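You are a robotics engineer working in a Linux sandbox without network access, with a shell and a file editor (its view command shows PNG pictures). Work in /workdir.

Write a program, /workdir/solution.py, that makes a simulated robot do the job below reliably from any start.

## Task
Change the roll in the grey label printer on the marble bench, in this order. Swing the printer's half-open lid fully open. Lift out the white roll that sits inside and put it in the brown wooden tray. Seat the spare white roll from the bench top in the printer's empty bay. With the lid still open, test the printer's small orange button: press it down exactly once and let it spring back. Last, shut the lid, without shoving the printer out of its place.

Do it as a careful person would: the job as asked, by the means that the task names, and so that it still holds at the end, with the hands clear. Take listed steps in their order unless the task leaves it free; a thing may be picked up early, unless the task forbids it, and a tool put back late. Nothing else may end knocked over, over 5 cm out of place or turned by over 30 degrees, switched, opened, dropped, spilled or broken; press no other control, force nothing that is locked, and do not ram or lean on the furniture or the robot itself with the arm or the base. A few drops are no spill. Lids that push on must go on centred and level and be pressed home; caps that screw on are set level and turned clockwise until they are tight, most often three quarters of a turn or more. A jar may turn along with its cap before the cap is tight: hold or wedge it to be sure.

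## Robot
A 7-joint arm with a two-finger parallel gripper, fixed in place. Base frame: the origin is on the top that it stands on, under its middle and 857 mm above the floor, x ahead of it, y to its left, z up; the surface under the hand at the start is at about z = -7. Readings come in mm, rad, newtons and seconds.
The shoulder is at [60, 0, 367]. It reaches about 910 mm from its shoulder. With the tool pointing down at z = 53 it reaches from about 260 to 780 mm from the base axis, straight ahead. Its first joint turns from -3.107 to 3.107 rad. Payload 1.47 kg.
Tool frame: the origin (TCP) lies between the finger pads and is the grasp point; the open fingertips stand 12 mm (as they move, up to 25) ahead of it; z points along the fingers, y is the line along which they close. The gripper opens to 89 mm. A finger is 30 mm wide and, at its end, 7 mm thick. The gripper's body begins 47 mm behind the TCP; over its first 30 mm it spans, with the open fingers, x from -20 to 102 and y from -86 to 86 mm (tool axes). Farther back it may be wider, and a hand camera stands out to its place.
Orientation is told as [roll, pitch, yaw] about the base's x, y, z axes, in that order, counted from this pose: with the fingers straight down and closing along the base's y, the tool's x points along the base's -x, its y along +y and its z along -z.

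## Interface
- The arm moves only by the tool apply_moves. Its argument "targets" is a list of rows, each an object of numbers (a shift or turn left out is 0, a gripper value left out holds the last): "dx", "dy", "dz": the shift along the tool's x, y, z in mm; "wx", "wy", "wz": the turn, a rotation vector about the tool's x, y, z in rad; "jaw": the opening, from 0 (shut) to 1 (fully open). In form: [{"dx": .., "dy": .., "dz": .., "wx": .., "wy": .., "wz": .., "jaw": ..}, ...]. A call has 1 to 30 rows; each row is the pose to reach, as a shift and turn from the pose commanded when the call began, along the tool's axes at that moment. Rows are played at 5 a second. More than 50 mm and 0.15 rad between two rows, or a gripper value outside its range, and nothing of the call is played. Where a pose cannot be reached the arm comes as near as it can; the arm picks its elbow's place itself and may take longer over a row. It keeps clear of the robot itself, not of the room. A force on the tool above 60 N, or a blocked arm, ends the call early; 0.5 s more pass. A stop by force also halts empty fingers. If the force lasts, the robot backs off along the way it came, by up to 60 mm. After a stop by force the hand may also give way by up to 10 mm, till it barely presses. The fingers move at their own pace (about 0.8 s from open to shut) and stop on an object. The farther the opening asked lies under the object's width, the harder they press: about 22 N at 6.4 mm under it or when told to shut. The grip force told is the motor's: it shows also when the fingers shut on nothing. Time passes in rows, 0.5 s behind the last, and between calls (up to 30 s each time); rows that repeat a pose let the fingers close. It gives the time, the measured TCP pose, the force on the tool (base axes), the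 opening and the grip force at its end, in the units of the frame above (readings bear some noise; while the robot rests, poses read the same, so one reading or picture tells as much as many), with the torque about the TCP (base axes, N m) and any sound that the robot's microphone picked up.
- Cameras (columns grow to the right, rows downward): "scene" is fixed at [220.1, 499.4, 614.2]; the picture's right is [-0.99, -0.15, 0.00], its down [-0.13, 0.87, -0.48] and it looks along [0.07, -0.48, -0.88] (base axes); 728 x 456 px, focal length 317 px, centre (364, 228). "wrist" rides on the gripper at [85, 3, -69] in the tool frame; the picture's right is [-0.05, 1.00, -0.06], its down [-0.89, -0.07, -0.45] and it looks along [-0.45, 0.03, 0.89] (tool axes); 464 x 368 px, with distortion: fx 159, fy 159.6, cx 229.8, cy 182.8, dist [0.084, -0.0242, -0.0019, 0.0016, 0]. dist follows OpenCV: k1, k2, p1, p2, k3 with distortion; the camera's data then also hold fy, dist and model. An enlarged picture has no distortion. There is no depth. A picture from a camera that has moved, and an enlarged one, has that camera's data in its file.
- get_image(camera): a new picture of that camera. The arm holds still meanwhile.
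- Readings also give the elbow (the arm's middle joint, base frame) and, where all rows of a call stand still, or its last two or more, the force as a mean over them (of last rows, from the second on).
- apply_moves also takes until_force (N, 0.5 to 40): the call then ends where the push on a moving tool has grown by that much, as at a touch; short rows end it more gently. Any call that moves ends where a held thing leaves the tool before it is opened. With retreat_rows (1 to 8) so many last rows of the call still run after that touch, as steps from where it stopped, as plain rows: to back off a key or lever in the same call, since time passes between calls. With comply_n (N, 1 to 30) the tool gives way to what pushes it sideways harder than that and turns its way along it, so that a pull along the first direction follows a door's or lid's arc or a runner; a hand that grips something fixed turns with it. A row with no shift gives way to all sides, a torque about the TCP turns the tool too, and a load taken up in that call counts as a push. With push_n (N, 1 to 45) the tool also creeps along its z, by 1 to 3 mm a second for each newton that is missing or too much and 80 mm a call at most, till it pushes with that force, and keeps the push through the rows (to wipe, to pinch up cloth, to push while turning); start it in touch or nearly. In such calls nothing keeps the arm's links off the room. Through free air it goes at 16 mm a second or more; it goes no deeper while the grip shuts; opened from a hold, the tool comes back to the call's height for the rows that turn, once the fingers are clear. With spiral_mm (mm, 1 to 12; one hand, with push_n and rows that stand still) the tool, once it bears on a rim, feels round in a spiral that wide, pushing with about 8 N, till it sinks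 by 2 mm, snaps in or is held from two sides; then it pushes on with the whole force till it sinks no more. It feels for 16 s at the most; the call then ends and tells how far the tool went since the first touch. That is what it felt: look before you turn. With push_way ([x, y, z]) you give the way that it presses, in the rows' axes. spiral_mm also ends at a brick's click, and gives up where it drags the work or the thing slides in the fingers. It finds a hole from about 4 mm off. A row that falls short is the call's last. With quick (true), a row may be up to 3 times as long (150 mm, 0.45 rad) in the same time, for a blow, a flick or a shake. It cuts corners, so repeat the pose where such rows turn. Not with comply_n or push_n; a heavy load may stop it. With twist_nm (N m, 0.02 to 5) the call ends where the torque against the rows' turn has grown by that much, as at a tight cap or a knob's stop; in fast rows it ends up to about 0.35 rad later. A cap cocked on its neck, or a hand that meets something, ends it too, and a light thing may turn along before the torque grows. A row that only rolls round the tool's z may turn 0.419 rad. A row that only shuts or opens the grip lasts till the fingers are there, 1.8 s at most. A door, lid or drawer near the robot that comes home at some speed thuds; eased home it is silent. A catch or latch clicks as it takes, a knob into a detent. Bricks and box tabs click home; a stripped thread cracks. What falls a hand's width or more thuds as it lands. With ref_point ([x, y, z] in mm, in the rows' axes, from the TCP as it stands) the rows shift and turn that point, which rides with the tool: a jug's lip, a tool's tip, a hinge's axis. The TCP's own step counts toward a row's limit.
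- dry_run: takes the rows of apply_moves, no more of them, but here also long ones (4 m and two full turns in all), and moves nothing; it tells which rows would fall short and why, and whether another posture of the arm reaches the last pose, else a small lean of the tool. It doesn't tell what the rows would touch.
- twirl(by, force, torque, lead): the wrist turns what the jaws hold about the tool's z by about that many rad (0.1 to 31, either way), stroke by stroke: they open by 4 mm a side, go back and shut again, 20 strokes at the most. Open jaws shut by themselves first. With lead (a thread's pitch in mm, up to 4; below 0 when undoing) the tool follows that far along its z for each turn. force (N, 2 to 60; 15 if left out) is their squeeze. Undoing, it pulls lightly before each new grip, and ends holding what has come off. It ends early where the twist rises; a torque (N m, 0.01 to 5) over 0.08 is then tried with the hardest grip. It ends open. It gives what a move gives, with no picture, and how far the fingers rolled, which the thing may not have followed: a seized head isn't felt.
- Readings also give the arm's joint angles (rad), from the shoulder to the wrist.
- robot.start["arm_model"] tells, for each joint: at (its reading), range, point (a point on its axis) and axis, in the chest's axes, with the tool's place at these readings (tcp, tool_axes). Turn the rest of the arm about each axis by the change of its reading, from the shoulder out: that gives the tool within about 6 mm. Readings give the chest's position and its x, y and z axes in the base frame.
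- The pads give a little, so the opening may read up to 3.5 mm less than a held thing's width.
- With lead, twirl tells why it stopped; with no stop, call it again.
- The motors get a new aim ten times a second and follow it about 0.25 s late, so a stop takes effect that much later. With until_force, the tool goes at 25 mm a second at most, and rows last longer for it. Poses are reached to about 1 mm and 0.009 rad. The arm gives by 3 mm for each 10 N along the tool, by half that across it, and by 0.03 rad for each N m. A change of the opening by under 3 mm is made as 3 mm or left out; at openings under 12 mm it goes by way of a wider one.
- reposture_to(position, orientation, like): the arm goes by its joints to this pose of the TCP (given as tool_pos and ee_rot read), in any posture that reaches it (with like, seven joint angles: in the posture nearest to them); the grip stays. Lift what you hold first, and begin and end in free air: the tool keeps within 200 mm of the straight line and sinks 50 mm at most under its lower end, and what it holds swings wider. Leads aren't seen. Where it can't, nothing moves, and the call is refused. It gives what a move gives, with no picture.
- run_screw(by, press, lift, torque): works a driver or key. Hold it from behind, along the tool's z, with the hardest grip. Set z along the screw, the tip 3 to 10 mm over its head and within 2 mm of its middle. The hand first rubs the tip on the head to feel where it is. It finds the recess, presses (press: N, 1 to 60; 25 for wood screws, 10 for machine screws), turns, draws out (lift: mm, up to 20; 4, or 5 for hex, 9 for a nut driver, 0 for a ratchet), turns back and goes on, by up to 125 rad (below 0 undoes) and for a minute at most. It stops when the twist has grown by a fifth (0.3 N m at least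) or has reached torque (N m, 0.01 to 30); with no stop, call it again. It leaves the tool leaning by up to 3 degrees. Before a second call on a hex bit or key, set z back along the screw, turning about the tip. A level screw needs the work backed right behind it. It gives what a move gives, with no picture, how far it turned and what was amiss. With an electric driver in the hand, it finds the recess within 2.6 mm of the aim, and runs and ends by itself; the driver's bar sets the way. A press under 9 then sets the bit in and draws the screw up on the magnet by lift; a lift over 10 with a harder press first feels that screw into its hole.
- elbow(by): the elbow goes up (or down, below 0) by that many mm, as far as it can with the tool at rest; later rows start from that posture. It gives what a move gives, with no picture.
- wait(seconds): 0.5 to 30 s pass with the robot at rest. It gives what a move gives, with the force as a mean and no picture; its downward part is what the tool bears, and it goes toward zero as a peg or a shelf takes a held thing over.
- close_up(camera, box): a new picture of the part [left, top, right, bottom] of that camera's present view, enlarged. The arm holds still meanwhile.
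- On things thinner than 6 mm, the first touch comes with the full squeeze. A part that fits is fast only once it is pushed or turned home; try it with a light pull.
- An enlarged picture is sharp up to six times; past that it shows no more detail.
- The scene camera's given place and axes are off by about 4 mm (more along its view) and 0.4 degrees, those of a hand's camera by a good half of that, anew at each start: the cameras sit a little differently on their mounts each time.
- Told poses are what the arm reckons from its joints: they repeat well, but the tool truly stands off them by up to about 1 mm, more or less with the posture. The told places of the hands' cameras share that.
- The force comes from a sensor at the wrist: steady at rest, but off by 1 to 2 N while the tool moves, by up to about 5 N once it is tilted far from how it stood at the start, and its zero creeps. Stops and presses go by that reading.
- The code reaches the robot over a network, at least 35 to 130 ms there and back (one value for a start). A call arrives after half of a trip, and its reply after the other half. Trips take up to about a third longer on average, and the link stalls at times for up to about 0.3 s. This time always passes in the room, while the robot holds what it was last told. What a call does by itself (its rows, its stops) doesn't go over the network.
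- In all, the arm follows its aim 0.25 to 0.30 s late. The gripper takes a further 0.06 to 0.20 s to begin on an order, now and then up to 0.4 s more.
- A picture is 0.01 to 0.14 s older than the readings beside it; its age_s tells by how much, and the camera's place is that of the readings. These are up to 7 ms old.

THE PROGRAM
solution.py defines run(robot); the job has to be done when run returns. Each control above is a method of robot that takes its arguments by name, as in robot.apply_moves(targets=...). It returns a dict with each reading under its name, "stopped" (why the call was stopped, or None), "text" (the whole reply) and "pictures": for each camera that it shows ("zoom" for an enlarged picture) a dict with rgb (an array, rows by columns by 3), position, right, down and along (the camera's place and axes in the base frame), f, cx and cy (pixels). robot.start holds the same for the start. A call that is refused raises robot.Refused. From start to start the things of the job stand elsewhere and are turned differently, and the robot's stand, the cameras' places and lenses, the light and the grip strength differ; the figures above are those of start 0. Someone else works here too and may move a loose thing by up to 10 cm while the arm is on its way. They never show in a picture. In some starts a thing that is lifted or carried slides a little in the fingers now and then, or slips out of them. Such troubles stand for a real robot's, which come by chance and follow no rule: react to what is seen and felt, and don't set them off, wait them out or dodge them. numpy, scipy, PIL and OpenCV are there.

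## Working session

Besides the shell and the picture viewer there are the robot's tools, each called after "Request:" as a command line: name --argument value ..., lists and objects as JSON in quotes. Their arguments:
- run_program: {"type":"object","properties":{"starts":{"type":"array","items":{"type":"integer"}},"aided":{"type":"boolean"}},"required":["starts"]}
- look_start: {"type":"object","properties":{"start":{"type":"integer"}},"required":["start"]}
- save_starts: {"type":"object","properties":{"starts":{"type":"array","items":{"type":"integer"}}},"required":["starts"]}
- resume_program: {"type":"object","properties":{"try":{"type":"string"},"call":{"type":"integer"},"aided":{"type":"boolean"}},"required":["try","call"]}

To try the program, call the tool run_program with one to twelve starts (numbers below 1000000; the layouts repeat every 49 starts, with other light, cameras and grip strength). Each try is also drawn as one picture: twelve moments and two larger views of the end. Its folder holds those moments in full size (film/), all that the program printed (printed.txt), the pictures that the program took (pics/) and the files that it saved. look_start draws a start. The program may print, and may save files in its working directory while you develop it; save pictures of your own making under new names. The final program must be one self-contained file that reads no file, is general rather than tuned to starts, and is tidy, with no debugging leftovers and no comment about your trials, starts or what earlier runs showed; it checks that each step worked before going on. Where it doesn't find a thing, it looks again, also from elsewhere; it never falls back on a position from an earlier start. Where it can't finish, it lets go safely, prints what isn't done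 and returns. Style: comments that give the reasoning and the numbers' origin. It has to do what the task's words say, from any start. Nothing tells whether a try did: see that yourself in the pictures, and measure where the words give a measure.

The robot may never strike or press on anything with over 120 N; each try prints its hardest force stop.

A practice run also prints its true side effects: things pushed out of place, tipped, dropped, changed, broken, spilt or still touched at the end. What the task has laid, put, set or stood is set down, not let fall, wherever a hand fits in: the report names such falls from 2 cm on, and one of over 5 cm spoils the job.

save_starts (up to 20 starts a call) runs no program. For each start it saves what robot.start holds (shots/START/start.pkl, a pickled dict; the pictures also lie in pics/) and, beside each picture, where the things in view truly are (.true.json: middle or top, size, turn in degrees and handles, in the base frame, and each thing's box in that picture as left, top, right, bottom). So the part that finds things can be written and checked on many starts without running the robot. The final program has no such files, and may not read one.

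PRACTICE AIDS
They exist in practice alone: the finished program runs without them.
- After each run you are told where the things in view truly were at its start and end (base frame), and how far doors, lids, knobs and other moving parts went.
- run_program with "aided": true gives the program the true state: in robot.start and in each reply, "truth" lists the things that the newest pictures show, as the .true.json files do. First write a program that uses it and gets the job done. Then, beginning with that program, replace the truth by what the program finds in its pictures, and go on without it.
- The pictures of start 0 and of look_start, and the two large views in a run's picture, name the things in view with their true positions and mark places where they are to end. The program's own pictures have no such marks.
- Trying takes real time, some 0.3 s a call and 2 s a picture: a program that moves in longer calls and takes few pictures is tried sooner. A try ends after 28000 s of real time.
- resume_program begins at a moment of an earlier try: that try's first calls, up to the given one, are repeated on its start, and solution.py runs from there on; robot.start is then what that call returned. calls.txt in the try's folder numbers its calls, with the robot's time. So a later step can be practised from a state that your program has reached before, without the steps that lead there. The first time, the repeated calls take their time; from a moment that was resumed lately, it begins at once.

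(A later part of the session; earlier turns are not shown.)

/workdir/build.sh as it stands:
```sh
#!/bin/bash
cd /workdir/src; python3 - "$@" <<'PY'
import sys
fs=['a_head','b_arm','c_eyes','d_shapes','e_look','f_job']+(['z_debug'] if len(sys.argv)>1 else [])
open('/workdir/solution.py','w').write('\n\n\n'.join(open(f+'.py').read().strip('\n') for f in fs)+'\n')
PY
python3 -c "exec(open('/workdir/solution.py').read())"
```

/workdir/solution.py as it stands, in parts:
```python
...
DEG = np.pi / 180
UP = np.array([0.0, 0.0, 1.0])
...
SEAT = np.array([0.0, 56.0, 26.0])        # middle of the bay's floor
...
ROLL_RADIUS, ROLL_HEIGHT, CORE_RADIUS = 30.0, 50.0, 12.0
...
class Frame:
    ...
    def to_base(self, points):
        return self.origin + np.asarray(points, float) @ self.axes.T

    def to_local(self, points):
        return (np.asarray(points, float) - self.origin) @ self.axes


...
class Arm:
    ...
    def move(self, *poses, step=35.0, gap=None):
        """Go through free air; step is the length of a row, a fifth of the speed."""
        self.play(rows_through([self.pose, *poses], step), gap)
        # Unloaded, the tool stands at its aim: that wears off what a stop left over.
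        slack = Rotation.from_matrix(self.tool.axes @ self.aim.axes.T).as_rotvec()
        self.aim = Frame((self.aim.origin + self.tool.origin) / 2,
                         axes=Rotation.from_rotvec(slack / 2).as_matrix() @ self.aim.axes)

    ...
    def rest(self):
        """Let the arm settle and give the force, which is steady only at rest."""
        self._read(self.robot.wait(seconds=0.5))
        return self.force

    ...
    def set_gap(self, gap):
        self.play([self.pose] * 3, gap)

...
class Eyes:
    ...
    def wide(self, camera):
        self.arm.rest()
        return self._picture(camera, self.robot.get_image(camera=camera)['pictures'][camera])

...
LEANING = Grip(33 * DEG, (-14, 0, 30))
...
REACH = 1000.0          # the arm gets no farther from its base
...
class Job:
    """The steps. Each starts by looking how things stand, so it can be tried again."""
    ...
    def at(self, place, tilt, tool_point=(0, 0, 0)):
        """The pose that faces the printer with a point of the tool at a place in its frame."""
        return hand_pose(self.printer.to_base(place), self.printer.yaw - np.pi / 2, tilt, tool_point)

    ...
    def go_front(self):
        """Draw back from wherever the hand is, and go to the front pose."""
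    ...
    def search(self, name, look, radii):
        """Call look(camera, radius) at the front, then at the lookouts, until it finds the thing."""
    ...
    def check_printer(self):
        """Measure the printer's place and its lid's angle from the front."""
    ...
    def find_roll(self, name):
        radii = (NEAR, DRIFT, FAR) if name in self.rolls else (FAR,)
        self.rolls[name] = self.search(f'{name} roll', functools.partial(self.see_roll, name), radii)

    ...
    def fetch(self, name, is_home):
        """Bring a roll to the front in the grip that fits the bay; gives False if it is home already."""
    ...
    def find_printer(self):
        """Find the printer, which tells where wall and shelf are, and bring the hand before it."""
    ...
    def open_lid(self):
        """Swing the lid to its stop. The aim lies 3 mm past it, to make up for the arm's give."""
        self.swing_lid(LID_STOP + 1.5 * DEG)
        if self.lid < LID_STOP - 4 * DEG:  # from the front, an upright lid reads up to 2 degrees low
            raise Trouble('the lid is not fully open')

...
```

Request:
run_program --starts '[55,100,106,169,176,179]' --aided true

```text
start 55: the program ran to its end; ended at 22 s after 16 calls; force stops 0; side effects: none; picture: runs/038_start55/film.png
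truly, at the start (base frame, mm): label printer lid middle [627.0, 128.0, 144.0], turned to 52.7 degrees (shut 0.0, open 105.0); label roll middle [607.0, 145.0, 44.0], turned -131.0 degrees; amenity tray top [476.0, 549.0, 0.0], turned 163.0 degrees; label roll middle [252.0, 108.0, 18.0], turned 29.0 degrees; hand cream tube middle [454.0, -228.0, 528.0], turned -134.0 degrees; toothpaste tube middle [501.0, -178.0, 528.0], turned -118.0 degrees; hand cream tube middle [456.0, -320.0, 528.0], turned -145.0 degrees; hand cream tube middle [502.0, -268.0, 528.0], turned -113.0 degrees; sun cream tube middle [323.0, -386.0, 528.0], turned -132.0 degrees; toothpaste tube middle [548.0, -123.0, 528.0], turned -130.0 degrees; hand cream tube middle [413.0, -373.0, 528.0], turned -118.0 degrees; toothpaste tube middle [549.0, -215.0, 528.0], turned -130.0 degrees; sun cream tube middle [277.0, -437.0, 528.0], turned -117.0 degrees; toothpaste tube middle [590.0, -162.0, 528.0], turned -128.0 degrees; toothpaste tube middle [590.0, -72.0, 528.0], turned -150.0 degrees; sun cream tube middle [322.0, -478.0, 528.0], turned -119.0 degrees
truly, at the end (base frame, mm): label printer lid middle [627.0, 128.0, 144.0], turned to 52.7 degrees (shut 0.0, open 105.0); label roll middle [607.0, 145.0, 44.0], turned -131.0 degrees; amenity tray top [476.0, 549.0, 0.0], turned 163.0 degrees; label roll middle [252.0, 108.0, 18.0], turned 29.0 degrees; print button middle [524.0, 169.0, 68.0], slid to -0.0 (shut 0.0, open 3.0); label printer middle [576.0, 171.0, 43.0], turned -131.0 degrees; amenity tray middle [476.0, 549.0, 7.0], turned 163.0 degrees; wrapped jasmine soap middle [315.0, -5.0, 2.0], turned 11.0 degrees; label printer cord middle [734.0, 59.0, 40.0]; toothbrush charger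 middle [816.0, 222.0, 24.0], turned -131.0 degrees; mini shampoo bottle middle [373.0, -98.0, 33.0], turned -108.0 degrees; label printer plug middle [801.0, -9.0, 163.0], turned -131.0 degrees; spares drawer middle [288.0, 275.0, -186.0], slid to 0.0 (shut 0.0, open 336.0); steriliser box start button middle [835.0, 411.0, 27.0], slid to -0.0 (shut 0.0, open 3.0); toothbrush charger plug middle [906.0, 112.0, 163.0], turned -131.0 degrees
truly, parts that move: label printer lid turns from 0 (shut) to 105 (open) degrees: 52.7 at the start, 52.7 to 52.7 on the way, 52.7 at the end; print button slides from 0 (shut) to 3 (open) mm: -0 at the start, -0 to -0 on the way, -0 at the end; spares drawer slides from 0 (shut) to 336 (open) mm: 0 at the start, 0 to 0 on the way, 0 at the end; steriliser box start button slides from 0 (shut) to 3 (open) mm: -0 at the start, -0 to -0 on the way, -0 at the end
True

start 100: the program ran to its end; ended at 21 s after 16 calls; force stops 0; side effects: none; picture: runs/038_start100/film.png
truly, at the start (base frame, mm): label printer lid middle [565.0, 68.0, 143.0], turned to 41.6 degrees (shut 0.0, open 105.0); label roll middle [553.0, 81.0, 50.0], turned -137.0 degrees; amenity tray top [461.0, 428.0, 5.0], turned -101.0 degrees; label roll middle [195.0, 260.0, 24.0], turned -11.0 degrees; toothpaste tube middle [413.0, -229.0, 539.0], turned -125.0 degrees; toothpaste tube middle [465.0, -179.0, 539.0], turned -136.0 degrees; toothpaste tube middle [456.0, -271.0, 539.0], turned -136.0 degrees; hand cream tube middle [404.0, -318.0, 539.0], turned -120.0 degrees; toothpaste tube middle [512.0, -133.0, 539.0], turned -156.0 degrees; toothpaste tube middle [503.0, -222.0, 539.0], turned -134.0 degrees; hand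 cream tube middle [260.0, -367.0, 539.0], turned -153.0 degrees; toothpaste tube middle [557.0, -177.0, 539.0], turned -149.0 degrees; hand cream tube middle [304.0, -413.0, 539.0], turned -124.0 degrees; sun cream tube middle [213.0, -415.0, 539.0], turned -138.0 degrees; sun cream tube middle [253.0, -457.0, 539.0], turned -153.0 degrees; sun cream tube middle [161.0, -462.0, 539.0], turned -123.0 degrees
truly, at the end (base frame, mm): label printer lid middle [565.0, 68.0, 143.0], turned to 41.6 degrees (shut 0.0, open 105.0); label roll middle [553.0, 81.0, 50.0], turned -137.0 degrees; amenity tray top [461.0, 428.0, 5.0], turned -101.0 degrees; label roll middle [195.0, 260.0, 24.0], turned -11.0 degrees; print button middle [474.0, 114.0, 74.0], slid to -0.0 (shut 0.0, open 3.0); label printer middle [526.0, 110.0, 49.0], turned -137.0 degrees; amenity tray middle [461.0, 428.0, 11.0], turned -101.0 degrees; wrapped jasmine soap middle [215.0, 30.0, 7.0], turned -163.0 degrees; label printer cord middle [670.0, -19.0, 46.0]; mini shampoo bottle middle [310.0, -124.0, 40.0], turned -179.0 degrees; toothbrush charger middle [770.0, 135.0, 29.0], turned -137.0 degrees; spares drawer middle [251.0, 245.0, -181.0], slid to 0.0 (shut 0.0, open 336.0); label printer plug middle [729.0, -94.0, 169.0], turned -137.0 degrees; steriliser box start button middle [809.0, 320.0, 33.0], slid to -0.0 (shut 0.0, open 3.0)
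truly, parts that move: label printer lid turns from 0 (shut) to 105 (open) degrees: 41.6 at the start, 41.6 to 41.6 on the way, 41.6 at the end; print button slides from 0 (shut) to 3 (open) mm: -0 at the start, -0 to -0 on the way, -0 at the end; spares drawer slides from 0 (shut) to 336 (open) mm: 0 at the start, 0 to 0 on the way, 0 at the end; steriliser box start button slides from 0 (shut) to 3 (open) mm: -0 at the start, -0 to -0 on the way, -0 at the end
True

start 106: the program ran to its end; ended at 21 s after 16 calls; force stops 0; side effects: none; picture: runs/038_start106/film.png
truly, at the start (base frame, mm): label printer lid middle [588.0, 22.0, 148.0], turned to 53.1 degrees (shut 0.0, open 105.0); label roll middle [571.0, 42.0, 48.0], turned -139.0 degrees; amenity tray top [590.0, 513.0, 2.0], turned -160.0 degrees; label roll middle [345.0, 34.0, 22.0], turned 131.0 degrees; print button middle [492.0, 77.0, 72.0], slid to -0.0 (shut 0.0, open 3.0); hand cream tube middle [366.0, -306.0, 537.0], turned -143.0 degrees; toothpaste tube middle [420.0, -263.0, 537.0], turned -127.0 degrees; toothpaste tube middle [474.0, -215.0, 537.0], turned -138.0 degrees; hand cream tube middle [408.0, -352.0, 537.0], turned -122.0 degrees; hand cream tube middle [262.0, -396.0, 537.0], turned -155.0 degrees; toothpaste tube middle [462.0, -306.0, 537.0], turned -138.0 degrees; toothpaste tube middle [523.0, -171.0, 537.0], turned -158.0 degrees; toothpaste tube middle [510.0, -260.0, 537.0], turned -136.0 degrees; sun cream tube middle [214.0, -443.0, 537.0], turned -140.0 degrees; toothpaste tube middle [566.0, -216.0, 537.0], turned -151.0 degrees; sun cream tube middle [253.0, -486.0, 537.0], turned -155.0 degrees
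truly, at the end (base frame, mm): label printer lid middle [588.0, 22.0, 148.0], turned to 53.1 degrees (shut 0.0, open 105.0); label roll middle [571.0, 42.0, 48.0], turned -139.0 degrees; amenity tray top [590.0, 513.0, 2.0], turned -160.0 degrees; label roll middle [345.0, 34.0, 22.0], turned 131.0 degrees; print button middle [492.0, 77.0, 72.0], slid to -0.0 (shut 0.0, open 3.0); label printer middle [545.0, 72.0, 47.0], turned -139.0 degrees; label printer cord middle [684.0, -62.0, 43.0]; wrapped jasmine soap middle [204.0, -74.0, 5.0], turned -145.0 degrees; toothbrush charger middle [789.0, 88.0, 27.0], turned -139.0 degrees; label printer plug middle [741.0, -139.0, 167.0], turned -139.0 degrees; amenity tray middle [590.0, 513.0, 9.0], turned -160.0 degrees; spares drawer middle [274.0, 216.0, -183.0], slid to 0.0 (shut 0.0, open 336.0); steriliser box start button middle [835.0, 272.0, 31.0], slid to -0.0 (shut 0.0, open 3.0); mini shampoo bottle middle [242.0, -190.0, 39.0], turned -130.0 degrees
truly, parts that move: label printer lid turns from 0 (shut) to 105 (open) degrees: 53.1 at the start, 53.1 to 53.1 on the way, 53.1 at the end; print button slides from 0 (shut) to 3 (open) mm: -0 at the start, -0 to -0 on the way, -0 at the end; spares drawer slides from 0 (shut) to 336 (open) mm: 0 at the start, 0 to 0 on the way, 0 at the end; steriliser box start button slides from 0 (shut) to 3 (open) mm: -0 at the start, -0 to -0 on the way, -0 at the end
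True

start 169: the program ran to its end; ended at 23 s after 16 calls; force stops 0; side effects: none; picture: runs/038_start169/film.png
truly, at the start (base frame, mm): label printer lid middle [608.0, 104.0, 134.0], turned to 38.4 degrees (shut 0.0, open 105.0); label roll middle [597.0, 115.0, 43.0], turned -133.0 degrees; amenity tray top [456.0, 426.0, -2.0], turned 118.0 degrees; label roll middle [362.0, 55.0, 17.0], turned 66.0 degrees; label printer bay top [598.0, 115.0, 18.0], turned -133.0 degrees; hand cream tube middle [427.0, -251.0, 528.0], turned -137.0 degrees; toothpaste tube middle [477.0, -203.0, 528.0], turned -121.0 degrees; hand cream tube middle [333.0, -351.0, 528.0], turned -149.0 degrees; hand cream tube middle [474.0, -293.0, 528.0], turned -116.0 degrees; toothpaste tube middle [526.0, -150.0, 528.0], turned -132.0 degrees; hand cream tube middle [426.0, -343.0, 528.0], turned -148.0 degrees; toothpaste tube middle [523.0, -242.0, 528.0], turned -133.0 degrees; hand cream tube middle [380.0, -394.0, 528.0], turned -120.0 degrees; toothpaste tube middle [567.0, -191.0, 528.0], turned -131.0 degrees; toothpaste tube middle [570.0, -101.0, 528.0], turned -153.0 degrees; sun cream tube middle [333.0, -442.0, 528.0], turned -150.0 degrees
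truly, at the end (base frame, mm): label printer lid middle [608.0, 104.0, 134.0], turned to 38.4 degrees (shut 0.0, open 105.0); label roll middle [597.0, 115.0, 43.0], turned -133.0 degrees; amenity tray top [456.0, 426.0, -2.0], turned 118.0 degrees; label roll middle [362.0, 55.0, 17.0], turned 66.0 degrees; label printer bay top [598.0, 115.0, 18.0], turned -133.0 degrees; print button middle [516.0, 142.0, 67.0], slid to -0.0 (shut 0.0, open 3.0); label printer middle [568.0, 142.0, 42.0], turned -133.0 degrees; amenity tray middle [456.0, 426.0, 5.0], turned 118.0 degrees; label printer cord middle [721.0, 22.0, 39.0]; mini shampoo bottle middle [354.0, -68.0, 35.0], turned -157.0 degrees; toothbrush charger middle [810.0, 182.0, 22.0], turned -133.0 degrees; label printer plug middle [784.0, -49.0, 162.0], turned -133.0 degrees; spares drawer middle [285.0, 259.0, -188.0], slid to 0.0 (shut 0.0, open 336.0); steriliser box start button middle [837.0, 370.0, 26.0], slid to -0.0 (shut 0.0, open 3.0); wrapped jasmine soap middle [246.0, -75.0, 1.0], turned -67.0 degrees; toothbrush charger plug middle [895.0, 68.0, 162.0], turned -133.0 degrees
truly, parts that move: label printer lid turns from 0 (shut) to 105 (open) degrees: 38.4 at the start, 38.4 to 38.4 on the way, 38.4 at the end; print button slides from 0 (shut) to 3 (open) mm: -0 at the start, -0 to -0 on the way, -0 at the end; spares drawer slides from 0 (shut) to 336 (open) mm: 0 at the start, 0 to 0 on the way, 0 at the end; steriliser box start button slides from 0 (shut) to 3 (open) mm: -0 at the start, -0 to -0 on the way, -0 at the end
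True

start 176: the program ran to its end; ended at 21 s after 16 calls; force stops 0; side effects: none; picture: runs/038_start176/film.png
truly, at the start (base frame, mm): label printer lid middle [539.0, 113.0, 137.0], turned to 36.6 degrees (shut 0.0, open 105.0); label roll middle [528.0, 122.0, 47.0], turned -132.0 degrees; amenity tray top [356.0, 445.0, 2.0], turned 95.0 degrees; label roll middle [299.0, 48.0, 21.0], turned 165.0 degrees; toothpaste tube middle [418.0, -200.0, 529.0], turned -119.0 degrees; toothpaste tube middle [466.0, -145.0, 529.0], turned -130.0 degrees; toothpaste tube middle [508.0, -95.0, 529.0], turned -151.0 degrees; toothpaste tube middle [466.0, -237.0, 529.0], turned -131.0 degrees; toothpaste tube middle [507.0, -185.0, 529.0], turned -129.0 degrees; toothpaste tube middle [557.0, -135.0, 529.0], turned -143.0 degrees; sun cream tube middle [237.0, -405.0, 529.0], turned -133.0 degrees; mini shampoo bottle middle [316.0, -67.0, 36.0], turned -135.0 degrees; battery charger plug middle [402.0, -394.0, 166.0], turned -132.0 degrees; battery charger contact cover middle [317.0, -306.0, 73.0], turned to -0.0 degrees (shut 0.0, open 105.0); rechargeable battery middle [183.0, -147.0, 21.0], turned -132.0 degrees; sun cream tube middle [235.0, -497.0, 529.0], turned -120.0 degrees
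truly, at the end (base frame, mm): label printer lid middle [539.0, 113.0, 137.0], turned to 36.6 degrees (shut 0.0, open 105.0); label roll middle [528.0, 122.0, 47.0], turned -132.0 degrees; amenity tray top [356.0, 445.0, 2.0], turned 95.0 degrees; label roll middle [299.0, 48.0, 21.0], turned 165.0 degrees; print button middle [446.0, 147.0, 71.0], slid to -0.0 (shut 0.0, open 3.0); label printer middle [498.0, 148.0, 46.0], turned -132.0 degrees; amenity tray middle [356.0, 445.0, 9.0], turned 95.0 degrees; wrapped jasmine soap middle [225.0, 9.0, 4.0], turned -91.0 degrees; mini shampoo bottle middle [316.0, -67.0, 36.0], turned -135.0 degrees; label printer cord middle [654.0, 34.0, 43.0]; toothbrush charger middle [738.0, 196.0, 26.0], turned -132.0 degrees; label printer plug middle [720.0, -35.0, 166.0], turned -132.0 degrees; spares drawer middle [211.0, 256.0, -183.0], slid to 0.0 (shut 0.0, open 336.0); steriliser box start button middle [760.0, 385.0, 30.0], slid to -0.0 (shut 0.0, open 3.0); toothbrush charger plug middle [827.0, 85.0, 166.0], turned -132.0 degrees
truly, parts that move: label printer lid turns from 0 (shut) to 105 (open) degrees: 36.6 at the start, 36.6 to 36.6 on the way, 36.6 at the end; battery charger contact cover turns from 0 (shut) to 105 (open) degrees: -0 at the start, -0 to -0 on the way, -0 at the end; print button slides from 0 (shut) to 3 (open) mm: -0 at the start, -0 to -0 on the way, -0 at the end; steriliser box start button slides from 0 (shut) to 3 (open) mm: -0 at the start, -0 to -0 on the way, -0 at the end; spares drawer slides from 0 (shut) to 336 (open) mm: 0 at the start, 0 to 0 on the way, 0 at the end
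True

start 179: the program ran to its end; ended at 20 s after 16 calls; force stops 0; side effects: none; picture: runs/038_start179/film.png
truly, at the start (base frame, mm): label printer lid middle [485.0, -341.0, 147.0], turned to 52.6 degrees (shut 0.0, open 105.0); label roll middle [483.0, -315.0, 47.0], turned -174.0 degrees; amenity tray top [760.0, 69.0, 2.0], turned -54.0 degrees; label roll middle [238.0, -141.0, 21.0], turned 134.0 degrees; toothpaste tube middle [184.0, -478.0, 528.0], turned -162.0 degrees; toothpaste tube middle [321.0, -462.0, 528.0], turned 167.0 degrees; toothpaste tube middle [331.0, -524.0, 528.0], turned 174.0 degrees; mini shampoo bottle middle [151.0, -321.0, 40.0], turned 117.0 degrees; wrapped jasmine soap middle [188.0, -228.0, 5.0], turned 4.0 degrees; battery charger contact cover middle [38.0, -488.0, 73.0], turned to -0.0 degrees (shut 0.0, open 105.0); battery charger plug middle [41.0, -610.0, 166.0], turned -174.0 degrees; rechargeable battery middle [47.0, -280.0, 20.0], turned -174.0 degrees; battery charger middle [35.0, -457.0, 32.0], turned -174.0 degrees; rechargeable battery middle [-8.0, -235.0, 20.0], turned -174.0 degrees; label printer plug middle [518.0, -561.0, 166.0], turned -174.0 degrees; label printer middle [479.0, -275.0, 46.0], turned -174.0 degrees
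truly, at the end (base frame, mm): label printer lid middle [485.0, -341.0, 147.0], turned to 52.6 degrees (shut 0.0, open 105.0); label roll middle [483.0, -315.0, 47.0], turned -174.0 degrees; amenity tray top [760.0, 69.0, 2.0], turned -54.0 degrees; label roll middle [238.0, -141.0, 21.0], turned 134.0 degrees; print button middle [439.0, -241.0, 71.0], slid to -0.0 (shut 0.0, open 3.0); label printer middle [479.0, -275.0, 46.0], turned -174.0 degrees; wrapped jasmine soap middle [188.0, -228.0, 5.0], turned 4.0 degrees; label printer cord middle [516.0, -465.0, 43.0]; mini shampoo bottle middle [151.0, -321.0, 40.0], turned 117.0 degrees; toothbrush charger middle [688.0, -402.0, 26.0], turned -174.0 degrees; label printer plug middle [518.0, -561.0, 166.0], turned -174.0 degrees; amenity tray middle [760.0, 69.0, 9.0], turned -54.0 degrees; toothbrush middle [841.0, -150.0, 4.0], turned -176.0 degrees; spares drawer middle [340.0, -2.0, -184.0], slid to 0.0 (shut 0.0, open 336.0); steriliser box start button middle [831.0, -278.0, 30.0], slid to -0.0 (shut 0.0, open 3.0); toothbrush charger plug middle [677.0, -544.0, 166.0], turned -174.0 degrees
truly, parts that move: label printer lid turns from 0 (shut) to 105 (open) degrees: 52.6 at the start, 52.6 to 52.6 on the way, 52.6 at the end; battery charger contact cover turns from 0 (shut) to 105 (open) degrees: -0 at the start, -0 to -0 on the way, -0 at the end; print button slides from 0 (shut) to 3 (open) mm: -0 at the start, -0 to -0 on the way, -0 at the end; spares drawer slides from 0 (shut) to 336 (open) mm: 0 at the start, 0 to 0 on the way, 0 at the end; steriliser box start button slides from 0 (shut) to 3 (open) mm: -0 at the start, -0 to -0 on the way, -0 at the end
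True
```

```bash
cd /workdir && for d in runs/034_*; do echo $d; grep -v " tr \| pr " $d/log.txt | cut -c1-190; done; bash build.sh
```

```text
runs/034_*grep: runs/034_*/log.txt: No such file or directory
```

```bash
cd /workdir && for d in runs/038_*; do echo $d; grep -v " tr \| pr \|find" $d/log.txt | cut -c1-190; done; cp -r src dev/src_v6
```

```text
runs/038_start100
  6.6    reaches True [array([374.9, -23.8, 428.2,   3.1,   0. ]), array([411.3, 139.9, 351. ,   4.1,   0. ])]
 14.9    posture [-0.5 -0.5  0.7  2.3  0.3  1.2  2.3] [ 1.3  0.2 -0.4  2.4 -1.   1.   2.4]
runs/038_start106
  8.1    reaches True [array([363. , -55.3, 389.9,   3.1,   0. ]), array([428.1, 102.5, 353.2,   4.1,   0. ])]
 15.8    posture [-0.5 -0.4  0.7  2.3  0.3  1.2  2.3] [ 1.2  0.2 -0.5  2.4 -1.   0.9  2.4]
runs/038_start169
  9.2    reaches True [array([364. , -25.1, 448.9,   3.1,   0. ]), array([457.5, 163.5, 345.5,   4.1,   0. ])]
 17.4    posture [-0.7 -0.3  1.   2.1  0.3  1.2  2.4] [ 1.3  0.3 -0.5  2.2 -1.   0.9  2.3]
runs/038_start176
  6.1    reaches True [array([383.3,  39.7, 421. ,   3.5,   0. ]), array([533.2, 337. , 349.6,   4.5,   0. ])]
 15.8    posture [-1.6 -0.9  1.7  1.4  0.9  1.6  1.9] [ 1.4  0.2 -0.4  2.4 -1.   1.   2.4]
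runs/038_start179
  7.8    reaches True [array([ 282.1, -307.8,  368.5,    3.1,    0. ]), array([ 403.7, -192.9,  354.8,    3.8,    0. ])]
 14.0    posture [-0.9 -0.3  0.4  2.2  0.1  1.2  1.9] [ 0.5  0.1 -0.5  2.5 -1.2  0.8  2.4]
runs/038_start55
  7.1    reaches True [array([361.5, -15.8, 426.2,   3.1,   0. ]), array([460. , 188. , 345.6,   4.1,   0. ])]
 15.7    posture [-0.9 -0.3  1.2  2.1  0.3  1.2  2.3] [ 1.3  0.4 -0.5  2.2 -0.9  0.9  2.3]
```

```bash
cd /workdir && for f in $(grep -l "left the\|leaves\|slipp" runs/*/log.txt); do echo $f; grep -E "held|left the|leaves|slipp|TROUBLE" $f | cut -c1-150 | awk '/held/{h=$0;if(!t)t=$1;next} /TROUBLE/{print "     held since",t, $0; t=0}'; done 2>&1 | head -70
```

```text
runs/010_start22/log.txt
     held since 61.7  97.2 TROUBLE the tray is not where it was
     held since 98.3 115.5 TROUBLE the tray is not where it was
runs/013_start16/log.txt
     held since 65.7  84.9 TROUBLE the fingers met something on their way down to the roll [ -7.4  62.2 110.9]
     held since 0 103.2 TROUBLE the fingers met something on their way down to the roll [ -7.1  62.2 110.8]
     held since 0 121.3 TROUBLE the fingers met something on their way down to the roll [ -7.1  61.7 110.6]
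runs/013_start22/log.txt
runs/013_start8/log.txt
     held since 73.3 115.8 TROUBLE the fingers missed the roll [-174.6  203.3   56.4]
runs/020_start16/log.txt
runs/022_start14/log.txt
runs/025_start38/log.txt
runs/025_start68/log.txt
     held since 74.8 139.7 TROUBLE the spare roll is not where it was [-240.6  383.5   98.6] [ 1.5  0.1 -0.6  2.7  0.3  0.7  0.1]
runs/031_start100/log.txt
     held since    9.8 TROUBLE a pose was out of reach [-298.9   84.5  417.8] [-0.9 -0.8  0.4  2.4  0.3  1.5  2.3]
     held since 87.4 152.8 TROUBLE the spare roll is not where it was [-132.3  456.4  103.1] [ 1.6  0.3 -0.2  2.5 -0.5  0.9  2.8]
```

```bash
cd /workdir && grep -h "TROUBLE" runs/02[0-9]_*/log.txt runs/03[0-2]_*/log.txt | grep -v "pole" | cut -c7-130 | sort | uniq | head -40; grep -B6 -A3 "left the\|leaves\|slipp" runs/025_start38/log.txt | cut -c1-220
```

```text
TROUBLE a pose was out of reach [-298.4   84.5  417.1] [-0.9 -0.8  0.4  2.4  0.3  1.5  2.3]
TROUBLE a pose was out of reach [-298.9   84.5  417.8] [-0.9 -0.8  0.4  2.4  0.3  1.5  2.3]
TROUBLE a pose was out of reach [-314.1   80.2  420.8] [-0.9 -0.8  0.3  2.4  0.2  1.5  2.3]
TROUBLE a pose was out of reach [-322.4  104.6  428. ] [-1.  -0.8  0.4  2.4  0.3  1.5  2.4]
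TROUBLE a pose was out of reach [-335.7  100.3  431.3] [-1.  -0.8  0.4  2.4  0.3  1.6  2.4]
TROUBLE a pose was out of reach [-336.1  100.   431.6] [-1.  -0.8  0.4  2.4  0.3  1.6  2.4]
TROUBLE a pose was out of reach [-344.8   96.4  434.8] [-1.  -0.8  0.4  2.3  0.2  1.6  2.4]
TROUBLE a pose was out of reach [-382.3  115.2  422.7] [-1.  -0.8  0.4  2.4  0.3  1.5  2.4]
TROUBLE stopped in row 4: the held thing left the tool; the commanded pose is now the measured one [-30.4 222.1 189.9] [ 1.3
TROUBLE stopped in row 5: the held thing left the tool; the commanded pose is now the measured one [ -7.9 422.4 135.4] [ 1.1
TROUBLE stopped in row 5: the held thing left the tool; the commanded pose is now the measured one [-93.9 390.4 150.1] [ 1.5
TROUBLE stopped in row 7: the held thing left the tool; the commanded pose is now the measured one [-133.7  438.7  189.8] [ 
TROUBLE stopped in row 7: the held thing left the tool; the commanded pose is now the measured one [-245.8  393.7  178.2] [ 
TROUBLE the fingers missed the roll [-238.2  209.8   58.4] [ 1.   0.4 -0.5  2.7 -0.7  0.5  2.8]
TROUBLE the hand cannot get there [ -9.3 225.2 190. ] [-0.3  0.2 -0.4  2.4 -1.1  0.9  2.4]
TROUBLE the lid did not latch [ -9.4 224.1 190.3] [ 1.3  0.2 -0.5  2.4 -1.   0.9  2.4]
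TROUBLE the lid did not latch [ -9.5 223.6 190. ] [ 0.5  0.4 -0.6  2.2 -1.   0.8  2.3]
TROUBLE the lid did not latch [ -9.7 225.1 189.7] [ 1.4  0.2 -0.6  2.4 -1.   0.9  2.4]
TROUBLE the lid did not latch [ -9.8 223.5 190. ] [ 0.5  0.4 -0.6  2.2 -1.   0.8  2.3]
TROUBLE the lid did not latch [ -9.8 225.7 189.6] [ 1.4  0.2 -0.6  2.4 -0.9  0.9  2.4]
TROUBLE the lid did not latch [-10.1 226.1 190.4] [ 1.4  0.2 -0.5  2.4 -1.   0.9  2.4]
TROUBLE the lid did not latch [-10.2 225.2 190.2] [ 1.3  0.2 -0.5  2.4 -1.   0.9  2.4]
TROUBLE the lid did not latch [-10.4 224.2 189.9] [ 0.4  0.4 -0.5  2.2 -1.   0.8  2.3]
TROUBLE the lid did not latch [-10.4 224.4 191.2] [ 0.4  0.3 -0.5  2.2 -1.   0.8  2.3]
TROUBLE the lid did not latch [-10.6 225.2 190.2] [ 1.5  0.2 -0.7  2.4 -0.9  0.9  2.4]
TROUBLE the lid did not latch [-10.7 223.3 189.5] [ 0.4  0.4 -0.5  2.2 -1.   0.8  2.3]
TROUBLE the lid did not latch [-10.8 224.7 189.9] [ 0.5  0.4 -0.6  2.2 -1.   0.8  2.3]
TROUBLE the spare roll is not where it was [ -6.7 278.5 103. ] [ 1.2  0.4 -0.5  2.4 -1.1  0.4  2.3]
TROUBLE the spare roll is not where it was [-115.2  216.3  104.1] [ 0.2  0.4 -0.5  2.4 -0.8  0.6  2.4]
TROUBLE the spare roll is not where it was [-13.2 368.6 103.7] [ 0.5  0.4 -0.3  2.3 -0.8  0.6  2.4]
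TROUBLE the spare roll is not where it was [-132.3  456.4  103.1] [ 1.6  0.3 -0.2  2.5 -0.5  0.9  2.8]
TROUBLE the spare roll is not where it was [-189.3  408.5  103.6] [ 1.2  0.3 -0.1  2.5 -0.3  0.9  2.9]
TROUBLE the spare roll is not where it was [-200.4  190.9  102.6] [ 0.9  0.3 -0.5  2.5 -0.3  0.8  2.6]
TROUBLE the spare roll is not where it was [-240.6  383.5   98.6] [ 1.5  0.1 -0.6  2.7  0.3  0.7  0.1]
TROUBLE the spare roll is not where it was [-33.3 440.6 102. ] [ 1.3  0.4 -0.3  2.4 -1.2  0.5  2.4]
TROUBLE the spare roll is not where it was [-79.7 389.  102.2] [ 1.2  0.3 -0.4  2.5 -1.3  0.5  2.4]
TROUBLE the tray is not in sight [130.2 339.4 300.6] [-0.5  0.3 -0.3  1.8  0.1  1.1  1.4]
 97.8 STEP seat_spare 
105.9 find roll scene [366.8 178.4  17.3] m 0.88 err [ 0.8 -1.6  0.3] 3s
111.4    over [array([363.8, 181.9,  50.1, -49.8,  33. ]), array([363.8, 181.9,  50.1, -49.8,  33. ])] [ 1.2  0.3 -0.5  2.6 -0.9  0.6  2.5]
113.8 find roll wrist [365.7 179.6  17. ] m 0.95 err [-0.3 -0.4 -0. ] 2s
116.8    feel False [-0.2 -0.1 -0.2] [-0.2  0.1  0. ] 105.0
118.4    tr held [-14.   1.  30.] 0; gap 60.1
121.7    >> ['heard: thud', 'stopped in row 4: the held thing left the tool; the commanded pose is now the measured one']
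121.7    tr roll [396. 214.  17.] 0; gap 48.7
121.7 TROUBLE stopped in row 4: the held thing left the tool; the commanded pose is now the measured one [-30.4 222.1 189.9] [ 1.3  0.3 -0.3  2.2 -0.9  1.   2.4]
126.2 find printer wrist [609.6 161.8  -7.3   0.9   1.8] m 0.84 err [ -0.4   0.1   0.7  -0.4  -0.8 105. ] 4s
126.2 STEP seat_spare 
130.8 find roll scene [397.1 213.9  17.6] m 0.84 err [ 1.1 -0.1  0.6] 3s
```

```bash
cd /workdir && for f in $(grep -l "left the\|thud" runs/*/log.txt); do echo -n "$f: "; awk '/STEP/{s=$3} /feel/{t=$1} /left the|thud/{if(/>>/)printf "%s +%.1f %s; ", s, $1-t, (/left the/?"left":"thud")}' $f; echo; done; grep -l "left the" runs/*/printed.txt | tr '\n' ' '
```

```text
runs/010_start22/log.txt: remove_roll +3.7 left; 
runs/013_start16/log.txt: remove_roll +3.0 left; 
runs/013_start22/log.txt: seat_spare +3.5 left; 
runs/013_start8/log.txt: seat_spare +3.5 left; 
runs/020_start16/log.txt:  +67.0 left; 
runs/022_start14/log.txt: seat_spare +3.3 left; 
runs/025_start38/log.txt: seat_spare +4.9 left; 
runs/025_start68/log.txt: seat_spare +4.0 left; 
runs/031_start100/log.txt: seat_spare +4.2 left; seat_spare +3.5 left; 
runs/010_start22/printed.txt runs/013_start16/printed.txt runs/013_start22/printed.txt runs/013_start8/printed.txt runs/022_start14/printed.txt runs/025_start38/printed.txt runs/025_start68/printed.txt runs/031_start100/printed.txt 
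```

```bash
cd /workdir && bash build.sh debug && cat > dev/drop_test.py <<'E'

def _true_roll(job, near):
    job.eyes.wide('scene'); job.eyes.wide('wrist'); job.arm.rest()
    rs=[t for t in D['truth'] if t['name']=='label roll' and np.linalg.norm(np.array(t['centre'])-job.rolls['spare'])>20]
    return rs[0] if rs else None
def run(robot):
    job=Job(robot); arm=job.arm
    job.find_printer(); job.open_lid()
    job.rolls['old']=job.printer.to_base(SEAT + UP * ROLL_HEIGHT / 2); job.find_roll('spare')
    job.tray = job.search('tray', job.see_tray, [REACH])
    rng=np.random.default_rng(int(abs(arm.pose[0])*10))
    for k in range(8):
        job.fetch('old',lambda r:False)
        y=rng.uniform(80,215); f=(y-56)/(212-56)
        pose=job.at((0,y,158),(33+15*f)*DEG,LEANING.middle)
        arm.move(pose); arm.set_gap(70); robot.wait(seconds=4); job.held=None
        job.go_front(); D['tag']='drop'
        t=_true_roll(job,None); LOG('DROP',round(y),t,t and job.printer.to_local(t['centre']))
        if t is None or 20<t['tilt']<160: break
        job.rolls['old']=np.array(t['centre']); job.check_printer()
E
cat dev/drop_test.py >> solution.py
```

```text
(no output)
```

Request:
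run_program --starts '[148,150,151]' --aided true

```text
start 148: the program ran to its end; ended at 87 s after 79 calls; force stops 0; side effects: label roll tipped; label roll was dropped, not set down; picture: runs/039_start148/film.png
truly, at the start (base frame, mm): label printer lid middle [544.0, -353.0, 139.0], turned to 37.2 degrees (shut 0.0, open 105.0); label roll middle [543.0, -338.0, 48.0], turned -177.0 degrees; amenity tray top [884.0, 5.0, 3.0], turned -170.0 degrees; label roll middle [416.0, -174.0, 22.0], turned -155.0 degrees; print button middle [504.0, -262.0, 72.0], slid to -0.0 (shut 0.0, open 3.0)
truly, at the end (base frame, mm): label printer lid middle [547.0, -417.0, 153.0], turned to 105.0 degrees (shut 0.0, open 105.0); label roll middle [520.0, -217.0, 48.0], turned -178.0 degrees; amenity tray top [884.0, 5.0, 3.0], turned -170.0 degrees; label roll middle [416.0, -174.0, 22.0], turned -155.0 degrees; label printer bay top [543.0, -340.0, 23.0], turned -177.0 degrees; print button middle [504.0, -264.0, 72.0], slid to -0.0 (shut 0.0, open 3.0); label printer middle [541.0, -300.0, 47.0], turned -177.0 degrees; wrapped jasmine soap middle [236.0, -217.0, 6.0], turned -152.0 degrees; toothbrush charger middle [744.0, -436.0, 28.0], turned -177.0 degrees; mini shampoo bottle middle [188.0, -339.0, 39.0], turned 162.0 degrees; label printer plug middle [566.0, -585.0, 167.0], turned -177.0 degrees; spares drawer middle [417.0, -18.0, -182.0], slid to 0.0 (shut 0.0, open 336.0); toothbrush middle [909.0, -196.0, 5.0], turned 176.0 degrees; steriliser box start button middle [893.0, -319.0, 31.0], slid to -0.0 (shut 0.0, open 3.0); amenity tray middle [884.0, 5.0, 9.0], turned -170.0 degrees
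truly, parts that move: label printer lid turns from 0 (shut) to 105 (open) degrees: 37.2 at the start, 37.2 to 105 on the way, 105 at the end; print button slides from 0 (shut) to 3 (open) mm: -0 at the start, -0 to -0 on the way, -0 at the end; spares drawer slides from 0 (shut) to 336 (open) mm: 0 at the start, 0 to 0 on the way, 0 at the end; steriliser box start button slides from 0 (shut) to 3 (open) mm: -0 at the start, -0 to -0 on the way, -0 at the end

start 150: the program ran to its end; ended at 93 s after 77 calls; force stops 0; side effects: label roll tipped; label roll was dropped, not set down; picture: runs/039_start150/film.png
truly, at the start (base frame, mm): label printer lid middle [631.0, 97.0, 151.0], turned to 51.4 degrees (shut 0.0, open 105.0); label roll middle [613.0, 114.0, 51.0], turned -133.0 degrees; amenity tray top [620.0, 348.0, 7.0], turned -38.0 degrees; label roll middle [173.0, 316.0, 25.0], turned -8.0 degrees; print button middle [531.0, 142.0, 75.0], slid to -0.0 (shut 0.0, open 3.0)
truly, at the end (base frame, mm): label printer lid middle [671.0, 61.0, 156.0], turned to 104.9 degrees (shut 0.0, open 105.0); label roll middle [532.0, 189.0, 51.0], turned -133.0 degrees; amenity tray top [620.0, 348.0, 7.0], turned -38.0 degrees; label roll middle [173.0, 316.0, 25.0], turned -8.0 degrees; label printer bay top [614.0, 113.0, 26.0], turned -132.0 degrees; print button middle [532.0, 140.0, 75.0], slid to -0.0 (shut 0.0, open 3.0); label printer middle [585.0, 140.0, 50.0], turned -132.0 degrees; amenity tray middle [620.0, 348.0, 14.0], turned -38.0 degrees; wrapped jasmine soap middle [322.0, 13.0, 9.0], turned -120.0 degrees; label printer cord middle [738.0, 22.0, 47.0]; mini shampoo bottle middle [377.0, -93.0, 40.0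], turned -125.0 degrees; toothbrush charger middle [825.0, 182.0, 31.0], turned -133.0 degrees; label printer plug middle [800.0, -49.0, 170.0], turned -133.0 degrees; spares drawer middle [300.0, 258.0, -179.0], slid to 0.0 (shut 0.0, open 336.0); steriliser box start button middle [852.0, 370.0, 34.0], slid to -0.0 (shut 0.0, open 3.0); toothbrush charger plug middle [910.0, 68.0, 170.0], turned -133.0 degrees
truly, parts that move: label printer lid turns from 0 (shut) to 105 (open) degrees: 51.4 at the start, 51.4 to 105 on the way, 104.9 at the end; print button slides from 0 (shut) to 3 (open) mm: -0 at the start, -0 to -0 on the way, -0 at the end; spares drawer slides from 0 (shut) to 336 (open) mm: 0 at the start, 0 to 0 on the way, 0 at the end; steriliser box start button slides from 0 (shut) to 3 (open) mm: -0 at the start, -0 to -0 on the way, -0 at the end

start 151: the program ran to its end; ended at 92 s after 79 calls; force stops 0; side effects: label roll tipped; label roll was dropped, not set down; picture: runs/039_start151/film.png
truly, at the start (base frame, mm): label printer lid middle [588.0, 59.0, 139.0], turned to 47.6 degrees (shut 0.0, open 105.0); label roll middle [573.0, 76.0, 42.0], turned -137.0 degrees; amenity tray top [448.0, 510.0, -3.0], turned 93.0 degrees; label roll middle [292.0, 352.0, 16.0], turned -94.0 degrees; print button middle [493.0, 108.0, 66.0], slid to -0.0 (shut 0.0, open 3.0)
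truly, at the end (base frame, mm): label printer lid middle [626.0, 19.0, 146.0], turned to 105.0 degrees (shut 0.0, open 105.0); label roll middle [480.0, 139.0, 42.0], turned -142.0 degrees; amenity tray top [448.0, 510.0, -3.0], turned 93.0 degrees; label roll middle [292.0, 352.0, 16.0], turned -94.0 degrees; label printer bay top [574.0, 75.0, 17.0], turned -137.0 degrees; print button middle [494.0, 108.0, 66.0], slid to -0.0 (shut 0.0, open 3.0); label printer middle [546.0, 105.0, 41.0], turned -137.0 degrees; mini shampoo bottle middle [325.0, -86.0, 32.0], turned -134.0 degrees; amenity tray middle [448.0, 510.0, 3.0], turned 93.0 degrees; toothbrush charger middle [788.0, 131.0, 21.0], turned -137.0 degrees; label printer plug middle [750.0, -98.0, 161.0], turned -137.0 degrees; spares drawer middle [268.0, 237.0, -189.0], slid to 0.0 (shut 0.0, open 336.0); wrapped jasmine soap middle [218.0, -106.0, -1.0], turned -143.0 degrees; steriliser box start button middle [826.0, 317.0, 25.0], slid to -0.0 (shut 0.0, open 3.0); toothbrush charger plug middle [867.0, 12.0, 161.0], turned -137.0 degrees
truly, parts that move: label printer lid turns from 0 (shut) to 105 (open) degrees: 47.6 at the start, 47.6 to 105 on the way, 105 at the end; print button slides from 0 (shut) to 3 (open) mm: -0 at the start, -0 to -0 on the way, -0 at the end; spares drawer slides from 0 (shut) to 336 (open) mm: 0 at the start, 0 to 0 on the way, 0 at the end; steriliser box start button slides from 0 (shut) to 3 (open) mm: -0 at the start, -0 to -0 on the way, -0 at the end; steriliser box lid turns from 0 (shut) to 105 (open) degrees: -0 at the start, -0 to -0 on the way, -0 at the end
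```

```bash
cd /workdir && bash build.sh; grep DROP $(ls -d runs/*_start{148,150,151})/../*_start1{48,50,51}/log.txt 2>/dev/null | cut -c1-260 | sed 's/.*start/start/' | sort -u
```

```text
start148/log.txt: 86.7 DROP 137 {'name': 'label roll', 'centre': [520.0, -217.0, 48.0], 'size': [60.0, 60.0, 50.0], 'yaw': -178.0, 'tilt': 91, 'foot_top_z': [7.0, 88.0]} [-18.2 180.2  51. ]
start150/log.txt: 93.1 DROP 137 {'name': 'label roll', 'centre': [532.0, 189.0, 51.0], 'size': [60.0, 60.0, 50.0], 'yaw': -133.0, 'tilt': 91, 'foot_top_z': [16.0, 85.0]} [ -0.8 166.8  52.6]
start151/log.txt: 92.2 DROP 146 {'name': 'label roll', 'centre': [480.0, 139.0, 42.0], 'size': [60.0, 60.0, 50.0], 'yaw': -142.0, 'tilt': 90, 'foot_top_z': [-1.0, 84.0]} [-25.9 166.7  51.8]
```

```bash
cd /workdir && python3 - <<'E'
import cv2,glob,numpy as np
rows=[]
for s in (148,150,151):
    fs=sorted(glob.glob(f'runs/039_start{s}/pics/*.png'))[-2:]
    a,b=[cv2.imread(f) for f in fs]
    rows.append(np.vstack([cv2.resize(b[20:250,110:350],(480,460)),cv2.resize(a[150:350,240:480],(480,400))]))
cv2.imwrite('pics/s1.png',np.hstack(rows))
E
```

```text
(no output)
```

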